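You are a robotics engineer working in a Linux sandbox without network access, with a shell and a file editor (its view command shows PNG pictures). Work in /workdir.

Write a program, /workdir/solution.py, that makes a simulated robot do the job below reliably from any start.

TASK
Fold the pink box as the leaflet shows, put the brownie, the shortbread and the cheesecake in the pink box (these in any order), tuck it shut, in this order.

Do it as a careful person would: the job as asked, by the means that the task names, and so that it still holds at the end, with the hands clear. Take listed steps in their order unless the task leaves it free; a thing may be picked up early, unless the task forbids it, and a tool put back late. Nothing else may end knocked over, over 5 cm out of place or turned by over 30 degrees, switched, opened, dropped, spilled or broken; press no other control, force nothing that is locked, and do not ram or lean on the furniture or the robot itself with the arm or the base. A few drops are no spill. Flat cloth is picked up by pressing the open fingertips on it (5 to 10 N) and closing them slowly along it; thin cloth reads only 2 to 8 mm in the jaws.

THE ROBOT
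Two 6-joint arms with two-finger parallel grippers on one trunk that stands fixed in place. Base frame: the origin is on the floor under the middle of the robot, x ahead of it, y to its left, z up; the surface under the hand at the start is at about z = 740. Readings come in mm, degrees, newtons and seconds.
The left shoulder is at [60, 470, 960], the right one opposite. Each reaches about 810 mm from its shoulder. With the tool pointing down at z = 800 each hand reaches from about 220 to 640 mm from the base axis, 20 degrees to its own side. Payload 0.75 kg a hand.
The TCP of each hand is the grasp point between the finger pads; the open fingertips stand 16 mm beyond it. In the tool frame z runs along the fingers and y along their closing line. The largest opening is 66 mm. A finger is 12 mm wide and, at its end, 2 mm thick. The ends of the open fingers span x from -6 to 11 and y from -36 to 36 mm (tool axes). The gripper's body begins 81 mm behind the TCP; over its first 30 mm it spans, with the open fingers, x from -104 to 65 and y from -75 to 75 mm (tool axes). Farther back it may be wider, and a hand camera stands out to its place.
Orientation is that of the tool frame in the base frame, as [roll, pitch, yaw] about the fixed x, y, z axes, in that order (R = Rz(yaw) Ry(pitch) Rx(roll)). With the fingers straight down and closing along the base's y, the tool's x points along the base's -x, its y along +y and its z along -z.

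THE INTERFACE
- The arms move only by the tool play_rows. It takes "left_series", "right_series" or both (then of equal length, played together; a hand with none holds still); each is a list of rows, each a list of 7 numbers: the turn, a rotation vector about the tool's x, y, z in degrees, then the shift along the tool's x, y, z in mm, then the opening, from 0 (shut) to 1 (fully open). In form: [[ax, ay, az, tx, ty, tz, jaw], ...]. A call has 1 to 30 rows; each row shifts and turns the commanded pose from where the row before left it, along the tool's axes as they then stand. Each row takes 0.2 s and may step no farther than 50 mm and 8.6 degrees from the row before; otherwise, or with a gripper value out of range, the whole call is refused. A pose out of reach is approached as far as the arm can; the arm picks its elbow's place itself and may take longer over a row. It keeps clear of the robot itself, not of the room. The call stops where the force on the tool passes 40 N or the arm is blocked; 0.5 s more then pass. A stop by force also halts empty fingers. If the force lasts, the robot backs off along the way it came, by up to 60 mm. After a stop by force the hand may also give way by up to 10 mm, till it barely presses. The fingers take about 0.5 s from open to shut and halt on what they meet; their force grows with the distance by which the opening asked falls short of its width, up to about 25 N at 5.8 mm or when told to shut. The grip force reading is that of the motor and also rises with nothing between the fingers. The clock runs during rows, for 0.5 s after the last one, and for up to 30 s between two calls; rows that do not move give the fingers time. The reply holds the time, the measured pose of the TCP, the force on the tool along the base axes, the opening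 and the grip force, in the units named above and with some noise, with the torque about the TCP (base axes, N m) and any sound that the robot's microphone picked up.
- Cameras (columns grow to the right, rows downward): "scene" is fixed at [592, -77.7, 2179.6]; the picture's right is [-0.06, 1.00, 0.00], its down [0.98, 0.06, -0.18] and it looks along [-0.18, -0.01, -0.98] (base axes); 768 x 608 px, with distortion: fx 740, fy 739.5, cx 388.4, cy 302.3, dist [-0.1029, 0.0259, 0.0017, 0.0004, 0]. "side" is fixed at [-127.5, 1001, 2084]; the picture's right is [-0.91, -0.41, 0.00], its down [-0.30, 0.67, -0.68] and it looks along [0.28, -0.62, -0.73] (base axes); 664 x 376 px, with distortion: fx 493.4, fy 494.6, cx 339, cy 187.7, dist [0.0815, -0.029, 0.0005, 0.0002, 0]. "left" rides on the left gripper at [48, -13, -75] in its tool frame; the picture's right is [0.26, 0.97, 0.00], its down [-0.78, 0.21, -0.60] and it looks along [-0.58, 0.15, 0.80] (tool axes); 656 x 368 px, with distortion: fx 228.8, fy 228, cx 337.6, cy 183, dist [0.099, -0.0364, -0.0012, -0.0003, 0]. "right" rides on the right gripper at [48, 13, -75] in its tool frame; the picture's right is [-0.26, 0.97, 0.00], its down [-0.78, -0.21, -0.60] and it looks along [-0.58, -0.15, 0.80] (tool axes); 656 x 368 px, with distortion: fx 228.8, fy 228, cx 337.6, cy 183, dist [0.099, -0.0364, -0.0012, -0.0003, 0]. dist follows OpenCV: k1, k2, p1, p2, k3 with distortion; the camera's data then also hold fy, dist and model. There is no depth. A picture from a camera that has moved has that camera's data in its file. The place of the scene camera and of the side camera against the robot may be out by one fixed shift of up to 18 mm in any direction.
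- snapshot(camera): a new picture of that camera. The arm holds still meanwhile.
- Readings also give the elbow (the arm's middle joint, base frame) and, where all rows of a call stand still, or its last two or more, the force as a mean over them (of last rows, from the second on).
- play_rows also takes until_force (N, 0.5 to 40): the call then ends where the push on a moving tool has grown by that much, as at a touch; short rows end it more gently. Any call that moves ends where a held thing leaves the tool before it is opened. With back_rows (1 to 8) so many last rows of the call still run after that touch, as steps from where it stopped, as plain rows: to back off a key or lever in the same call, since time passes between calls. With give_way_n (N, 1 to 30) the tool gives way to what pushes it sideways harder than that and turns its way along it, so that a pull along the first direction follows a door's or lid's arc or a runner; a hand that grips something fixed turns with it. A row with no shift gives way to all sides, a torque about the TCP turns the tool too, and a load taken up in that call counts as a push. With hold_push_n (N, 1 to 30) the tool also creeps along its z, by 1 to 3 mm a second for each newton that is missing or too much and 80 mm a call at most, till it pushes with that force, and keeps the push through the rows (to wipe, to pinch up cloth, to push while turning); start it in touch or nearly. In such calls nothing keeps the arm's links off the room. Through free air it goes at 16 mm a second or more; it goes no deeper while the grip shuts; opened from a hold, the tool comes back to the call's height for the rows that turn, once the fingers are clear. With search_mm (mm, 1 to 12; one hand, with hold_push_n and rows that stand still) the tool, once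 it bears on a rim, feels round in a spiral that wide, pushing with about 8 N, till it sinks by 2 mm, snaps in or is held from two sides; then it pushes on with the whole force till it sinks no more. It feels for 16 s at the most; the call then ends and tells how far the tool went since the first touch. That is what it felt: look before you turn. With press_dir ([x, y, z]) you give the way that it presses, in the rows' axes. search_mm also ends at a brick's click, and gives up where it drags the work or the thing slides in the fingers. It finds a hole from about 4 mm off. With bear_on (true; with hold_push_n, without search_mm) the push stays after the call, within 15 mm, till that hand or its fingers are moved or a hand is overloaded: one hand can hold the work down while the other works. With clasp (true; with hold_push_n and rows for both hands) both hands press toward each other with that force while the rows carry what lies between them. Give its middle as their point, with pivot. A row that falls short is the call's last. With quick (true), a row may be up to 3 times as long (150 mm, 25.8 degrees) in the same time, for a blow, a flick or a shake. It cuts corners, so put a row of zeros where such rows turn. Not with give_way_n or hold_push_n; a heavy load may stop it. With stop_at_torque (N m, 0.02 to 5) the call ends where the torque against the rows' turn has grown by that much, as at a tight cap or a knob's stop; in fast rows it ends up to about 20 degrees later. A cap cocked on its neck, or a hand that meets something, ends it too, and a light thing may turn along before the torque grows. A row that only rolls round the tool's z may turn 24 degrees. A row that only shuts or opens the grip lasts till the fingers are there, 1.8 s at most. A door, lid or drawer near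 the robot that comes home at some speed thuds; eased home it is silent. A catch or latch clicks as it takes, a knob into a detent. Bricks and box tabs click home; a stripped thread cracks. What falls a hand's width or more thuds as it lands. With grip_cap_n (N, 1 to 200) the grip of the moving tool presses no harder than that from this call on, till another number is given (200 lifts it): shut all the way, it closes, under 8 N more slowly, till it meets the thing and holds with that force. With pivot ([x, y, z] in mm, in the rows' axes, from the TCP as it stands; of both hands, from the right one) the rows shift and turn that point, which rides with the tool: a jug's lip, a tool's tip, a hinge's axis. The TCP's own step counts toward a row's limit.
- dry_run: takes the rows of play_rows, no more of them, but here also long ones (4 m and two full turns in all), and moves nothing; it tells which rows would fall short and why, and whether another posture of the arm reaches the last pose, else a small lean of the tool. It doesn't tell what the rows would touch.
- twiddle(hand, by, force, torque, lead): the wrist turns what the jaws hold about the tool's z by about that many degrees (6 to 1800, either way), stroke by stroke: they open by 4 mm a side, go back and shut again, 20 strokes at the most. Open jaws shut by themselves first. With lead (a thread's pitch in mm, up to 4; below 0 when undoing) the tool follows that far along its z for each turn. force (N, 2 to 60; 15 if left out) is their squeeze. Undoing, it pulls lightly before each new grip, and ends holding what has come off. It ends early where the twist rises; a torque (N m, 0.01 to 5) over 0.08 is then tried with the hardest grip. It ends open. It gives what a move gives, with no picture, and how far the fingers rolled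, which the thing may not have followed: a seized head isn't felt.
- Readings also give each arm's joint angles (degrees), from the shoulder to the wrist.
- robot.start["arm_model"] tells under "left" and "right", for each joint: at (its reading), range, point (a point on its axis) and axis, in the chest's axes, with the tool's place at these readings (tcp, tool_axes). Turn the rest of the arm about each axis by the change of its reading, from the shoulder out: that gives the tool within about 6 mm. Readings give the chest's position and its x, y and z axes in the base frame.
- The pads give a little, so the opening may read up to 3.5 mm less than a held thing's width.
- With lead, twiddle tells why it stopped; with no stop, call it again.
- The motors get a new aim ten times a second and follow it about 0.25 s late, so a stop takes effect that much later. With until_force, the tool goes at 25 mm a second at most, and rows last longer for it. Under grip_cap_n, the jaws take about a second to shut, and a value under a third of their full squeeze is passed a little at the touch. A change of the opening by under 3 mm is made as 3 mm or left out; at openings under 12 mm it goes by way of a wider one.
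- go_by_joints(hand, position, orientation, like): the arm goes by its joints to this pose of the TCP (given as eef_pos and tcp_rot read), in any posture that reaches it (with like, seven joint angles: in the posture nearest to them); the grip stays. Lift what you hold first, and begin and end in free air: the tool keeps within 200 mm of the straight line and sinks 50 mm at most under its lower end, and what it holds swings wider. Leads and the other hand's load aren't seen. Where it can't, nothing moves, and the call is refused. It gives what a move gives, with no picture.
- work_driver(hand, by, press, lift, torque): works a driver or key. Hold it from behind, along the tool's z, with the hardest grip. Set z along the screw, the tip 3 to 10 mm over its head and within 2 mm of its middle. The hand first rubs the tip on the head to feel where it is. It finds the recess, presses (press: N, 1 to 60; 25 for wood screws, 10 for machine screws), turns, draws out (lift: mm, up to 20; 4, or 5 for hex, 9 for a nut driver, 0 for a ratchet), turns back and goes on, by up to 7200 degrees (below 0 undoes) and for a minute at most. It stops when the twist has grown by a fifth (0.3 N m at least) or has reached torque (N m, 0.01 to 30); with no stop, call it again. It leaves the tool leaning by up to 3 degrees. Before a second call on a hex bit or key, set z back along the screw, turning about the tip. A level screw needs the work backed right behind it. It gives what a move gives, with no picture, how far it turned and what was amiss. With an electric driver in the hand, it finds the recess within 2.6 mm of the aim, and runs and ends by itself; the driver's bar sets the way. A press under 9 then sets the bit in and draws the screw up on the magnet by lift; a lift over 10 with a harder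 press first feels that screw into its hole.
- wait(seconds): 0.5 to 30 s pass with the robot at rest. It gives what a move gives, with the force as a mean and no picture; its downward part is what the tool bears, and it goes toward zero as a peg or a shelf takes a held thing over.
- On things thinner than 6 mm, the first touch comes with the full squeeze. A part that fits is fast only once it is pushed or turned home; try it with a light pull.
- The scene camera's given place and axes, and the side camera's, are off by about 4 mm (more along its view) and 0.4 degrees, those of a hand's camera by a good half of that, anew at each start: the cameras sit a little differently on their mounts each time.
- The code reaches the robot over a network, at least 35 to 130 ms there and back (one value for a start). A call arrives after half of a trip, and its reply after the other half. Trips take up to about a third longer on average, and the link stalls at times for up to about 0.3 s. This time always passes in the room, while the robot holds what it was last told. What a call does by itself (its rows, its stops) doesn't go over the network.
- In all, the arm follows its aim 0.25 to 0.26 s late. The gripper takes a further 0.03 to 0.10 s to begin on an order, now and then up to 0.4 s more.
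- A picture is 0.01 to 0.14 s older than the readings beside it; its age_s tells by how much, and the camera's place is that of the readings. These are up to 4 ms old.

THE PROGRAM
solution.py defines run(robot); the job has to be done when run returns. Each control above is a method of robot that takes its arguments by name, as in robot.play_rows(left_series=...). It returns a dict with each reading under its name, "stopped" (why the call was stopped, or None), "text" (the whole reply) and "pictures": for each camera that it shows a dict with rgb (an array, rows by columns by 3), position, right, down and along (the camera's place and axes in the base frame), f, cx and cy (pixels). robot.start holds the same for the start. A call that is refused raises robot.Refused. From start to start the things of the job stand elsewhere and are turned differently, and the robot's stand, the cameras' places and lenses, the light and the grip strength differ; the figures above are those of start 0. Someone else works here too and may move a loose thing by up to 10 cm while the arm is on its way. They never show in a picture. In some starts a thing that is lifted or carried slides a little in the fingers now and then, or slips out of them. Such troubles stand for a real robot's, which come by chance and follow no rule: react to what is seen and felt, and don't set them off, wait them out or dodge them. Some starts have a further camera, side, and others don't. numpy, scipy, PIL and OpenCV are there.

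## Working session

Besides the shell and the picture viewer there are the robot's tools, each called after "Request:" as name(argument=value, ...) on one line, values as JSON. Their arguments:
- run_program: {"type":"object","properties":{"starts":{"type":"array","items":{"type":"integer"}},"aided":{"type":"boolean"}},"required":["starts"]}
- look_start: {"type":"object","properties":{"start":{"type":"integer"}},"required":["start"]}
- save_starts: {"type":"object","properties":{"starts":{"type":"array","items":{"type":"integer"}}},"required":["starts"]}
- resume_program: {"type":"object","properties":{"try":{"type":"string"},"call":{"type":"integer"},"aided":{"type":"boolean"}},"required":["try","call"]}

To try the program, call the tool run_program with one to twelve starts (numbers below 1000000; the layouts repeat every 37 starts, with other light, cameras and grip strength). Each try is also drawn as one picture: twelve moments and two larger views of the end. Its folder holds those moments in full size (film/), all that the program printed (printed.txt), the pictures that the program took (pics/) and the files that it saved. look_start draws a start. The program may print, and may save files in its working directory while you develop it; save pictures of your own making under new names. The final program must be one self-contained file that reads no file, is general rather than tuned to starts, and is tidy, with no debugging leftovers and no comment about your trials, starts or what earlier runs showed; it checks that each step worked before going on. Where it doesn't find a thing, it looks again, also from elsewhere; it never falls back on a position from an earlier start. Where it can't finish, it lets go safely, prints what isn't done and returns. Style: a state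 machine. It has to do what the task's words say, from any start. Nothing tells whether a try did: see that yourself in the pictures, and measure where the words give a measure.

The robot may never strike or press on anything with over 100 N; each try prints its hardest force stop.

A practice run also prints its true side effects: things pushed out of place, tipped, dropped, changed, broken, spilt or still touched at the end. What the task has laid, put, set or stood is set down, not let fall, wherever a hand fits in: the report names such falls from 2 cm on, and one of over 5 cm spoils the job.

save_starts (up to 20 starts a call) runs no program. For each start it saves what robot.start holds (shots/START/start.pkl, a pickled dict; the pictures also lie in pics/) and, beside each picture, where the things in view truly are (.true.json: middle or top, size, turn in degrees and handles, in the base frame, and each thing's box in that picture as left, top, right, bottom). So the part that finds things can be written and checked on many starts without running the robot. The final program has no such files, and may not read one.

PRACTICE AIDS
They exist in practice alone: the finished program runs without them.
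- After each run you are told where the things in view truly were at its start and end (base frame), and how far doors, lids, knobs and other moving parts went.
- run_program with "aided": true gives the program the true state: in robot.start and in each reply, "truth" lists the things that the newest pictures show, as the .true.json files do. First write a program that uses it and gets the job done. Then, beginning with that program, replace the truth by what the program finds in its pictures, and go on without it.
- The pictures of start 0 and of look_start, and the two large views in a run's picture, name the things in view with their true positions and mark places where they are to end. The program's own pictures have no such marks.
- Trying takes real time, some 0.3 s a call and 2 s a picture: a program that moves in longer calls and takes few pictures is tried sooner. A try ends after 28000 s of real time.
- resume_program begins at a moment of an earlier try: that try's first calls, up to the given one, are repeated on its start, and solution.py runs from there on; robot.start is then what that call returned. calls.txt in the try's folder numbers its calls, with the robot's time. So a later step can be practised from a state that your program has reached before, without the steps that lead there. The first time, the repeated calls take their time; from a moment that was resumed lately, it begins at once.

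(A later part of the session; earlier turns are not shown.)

View /tmp/m.png

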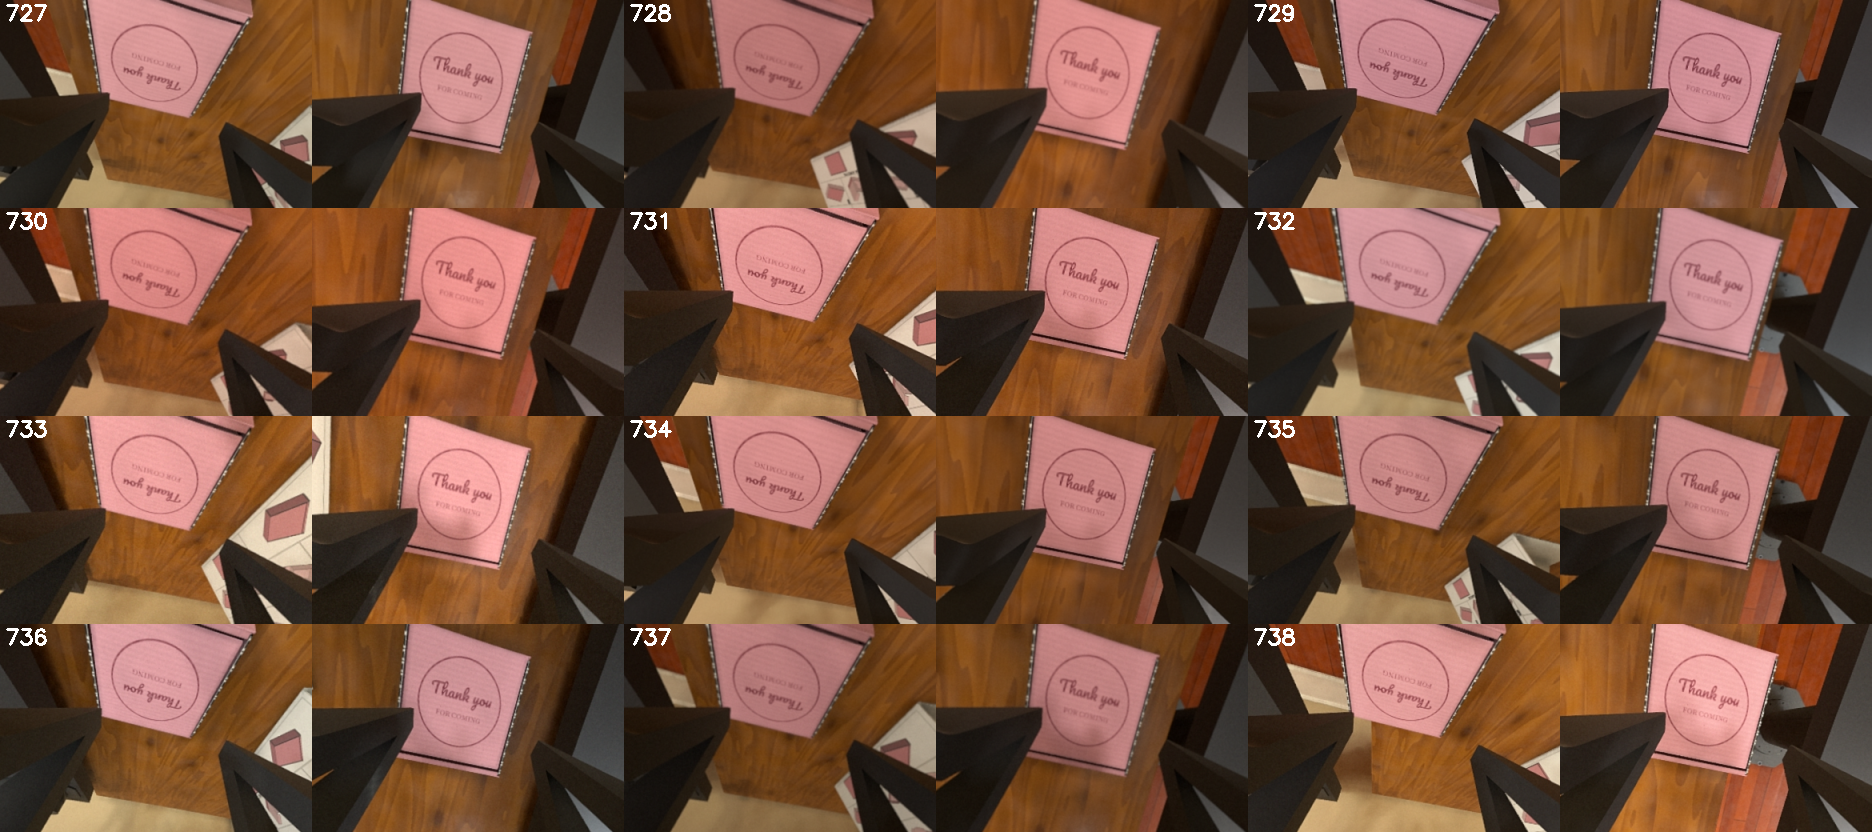

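View /workdir/runs/133_start736/film.png

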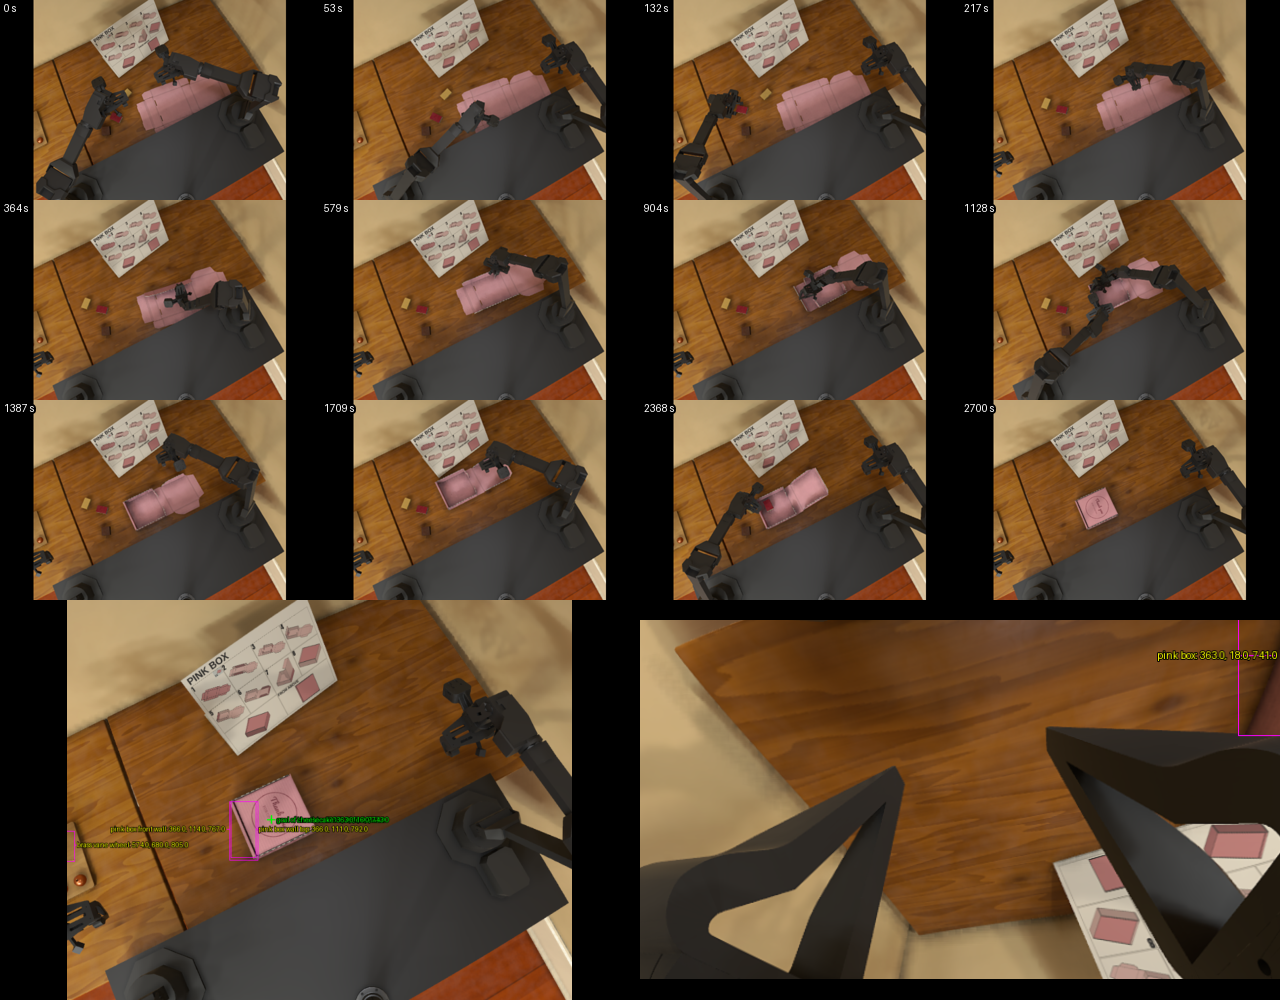

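```bash
cd /workdir && grep -n -i "trial\|earlier run\|debug\|TODO \|start [0-9]\|open(\|imwrite\|np.save\|truth" solution.py; grep -n "^import\|^from\|print(" solution.py; sed -n 1,14p solution.py
```

```text
332:        todo = [{arm: plan[min(i, len(plan) - 1)] for arm, plan in plans.items()} for i in range(count)]
349:                todo = todo[min(done[int(row.group(1)) if row else -1], len(todo) - 1):]
351:                todo = todo[done[-1]:]
2096:        todo = [name for name, cake in self.room.cakes.items() if cake[1, 3] < KEEP_CLEAR or not self.handy(name)]
6:import re
7:from collections import Counter, namedtuple
8:from functools import partial
9:from itertools import product
11:import cv2
12:import numpy as np
13:from scipy.optimize import least_squares
14:from scipy.spatial.transform import Rotation
1875:                    print('Done:', self.state)
1878:                print('Trouble (%s): %s' % (self.state, trouble))
1882:            print('Not done:', ', '.join(names[names.index(self.state):]))
1896:                print('Trouble in drawing back: %s' % trouble)
"""Folds the pink box as the leaflet shows, puts the three cakes in it and tucks it shut.

The job is a state machine (class Job). Each state looks at the work, does one stroke on it and looks again;
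it is left only when the pictures show that its step is done. Units: mm, degrees, newtons, seconds.
"""
import re
from collections import Counter, namedtuple
from functools import partial
from itertools import product

import cv2
import numpy as np
from scipy.optimize import least_squares
from scipy.spatial.transform import Rotation
```

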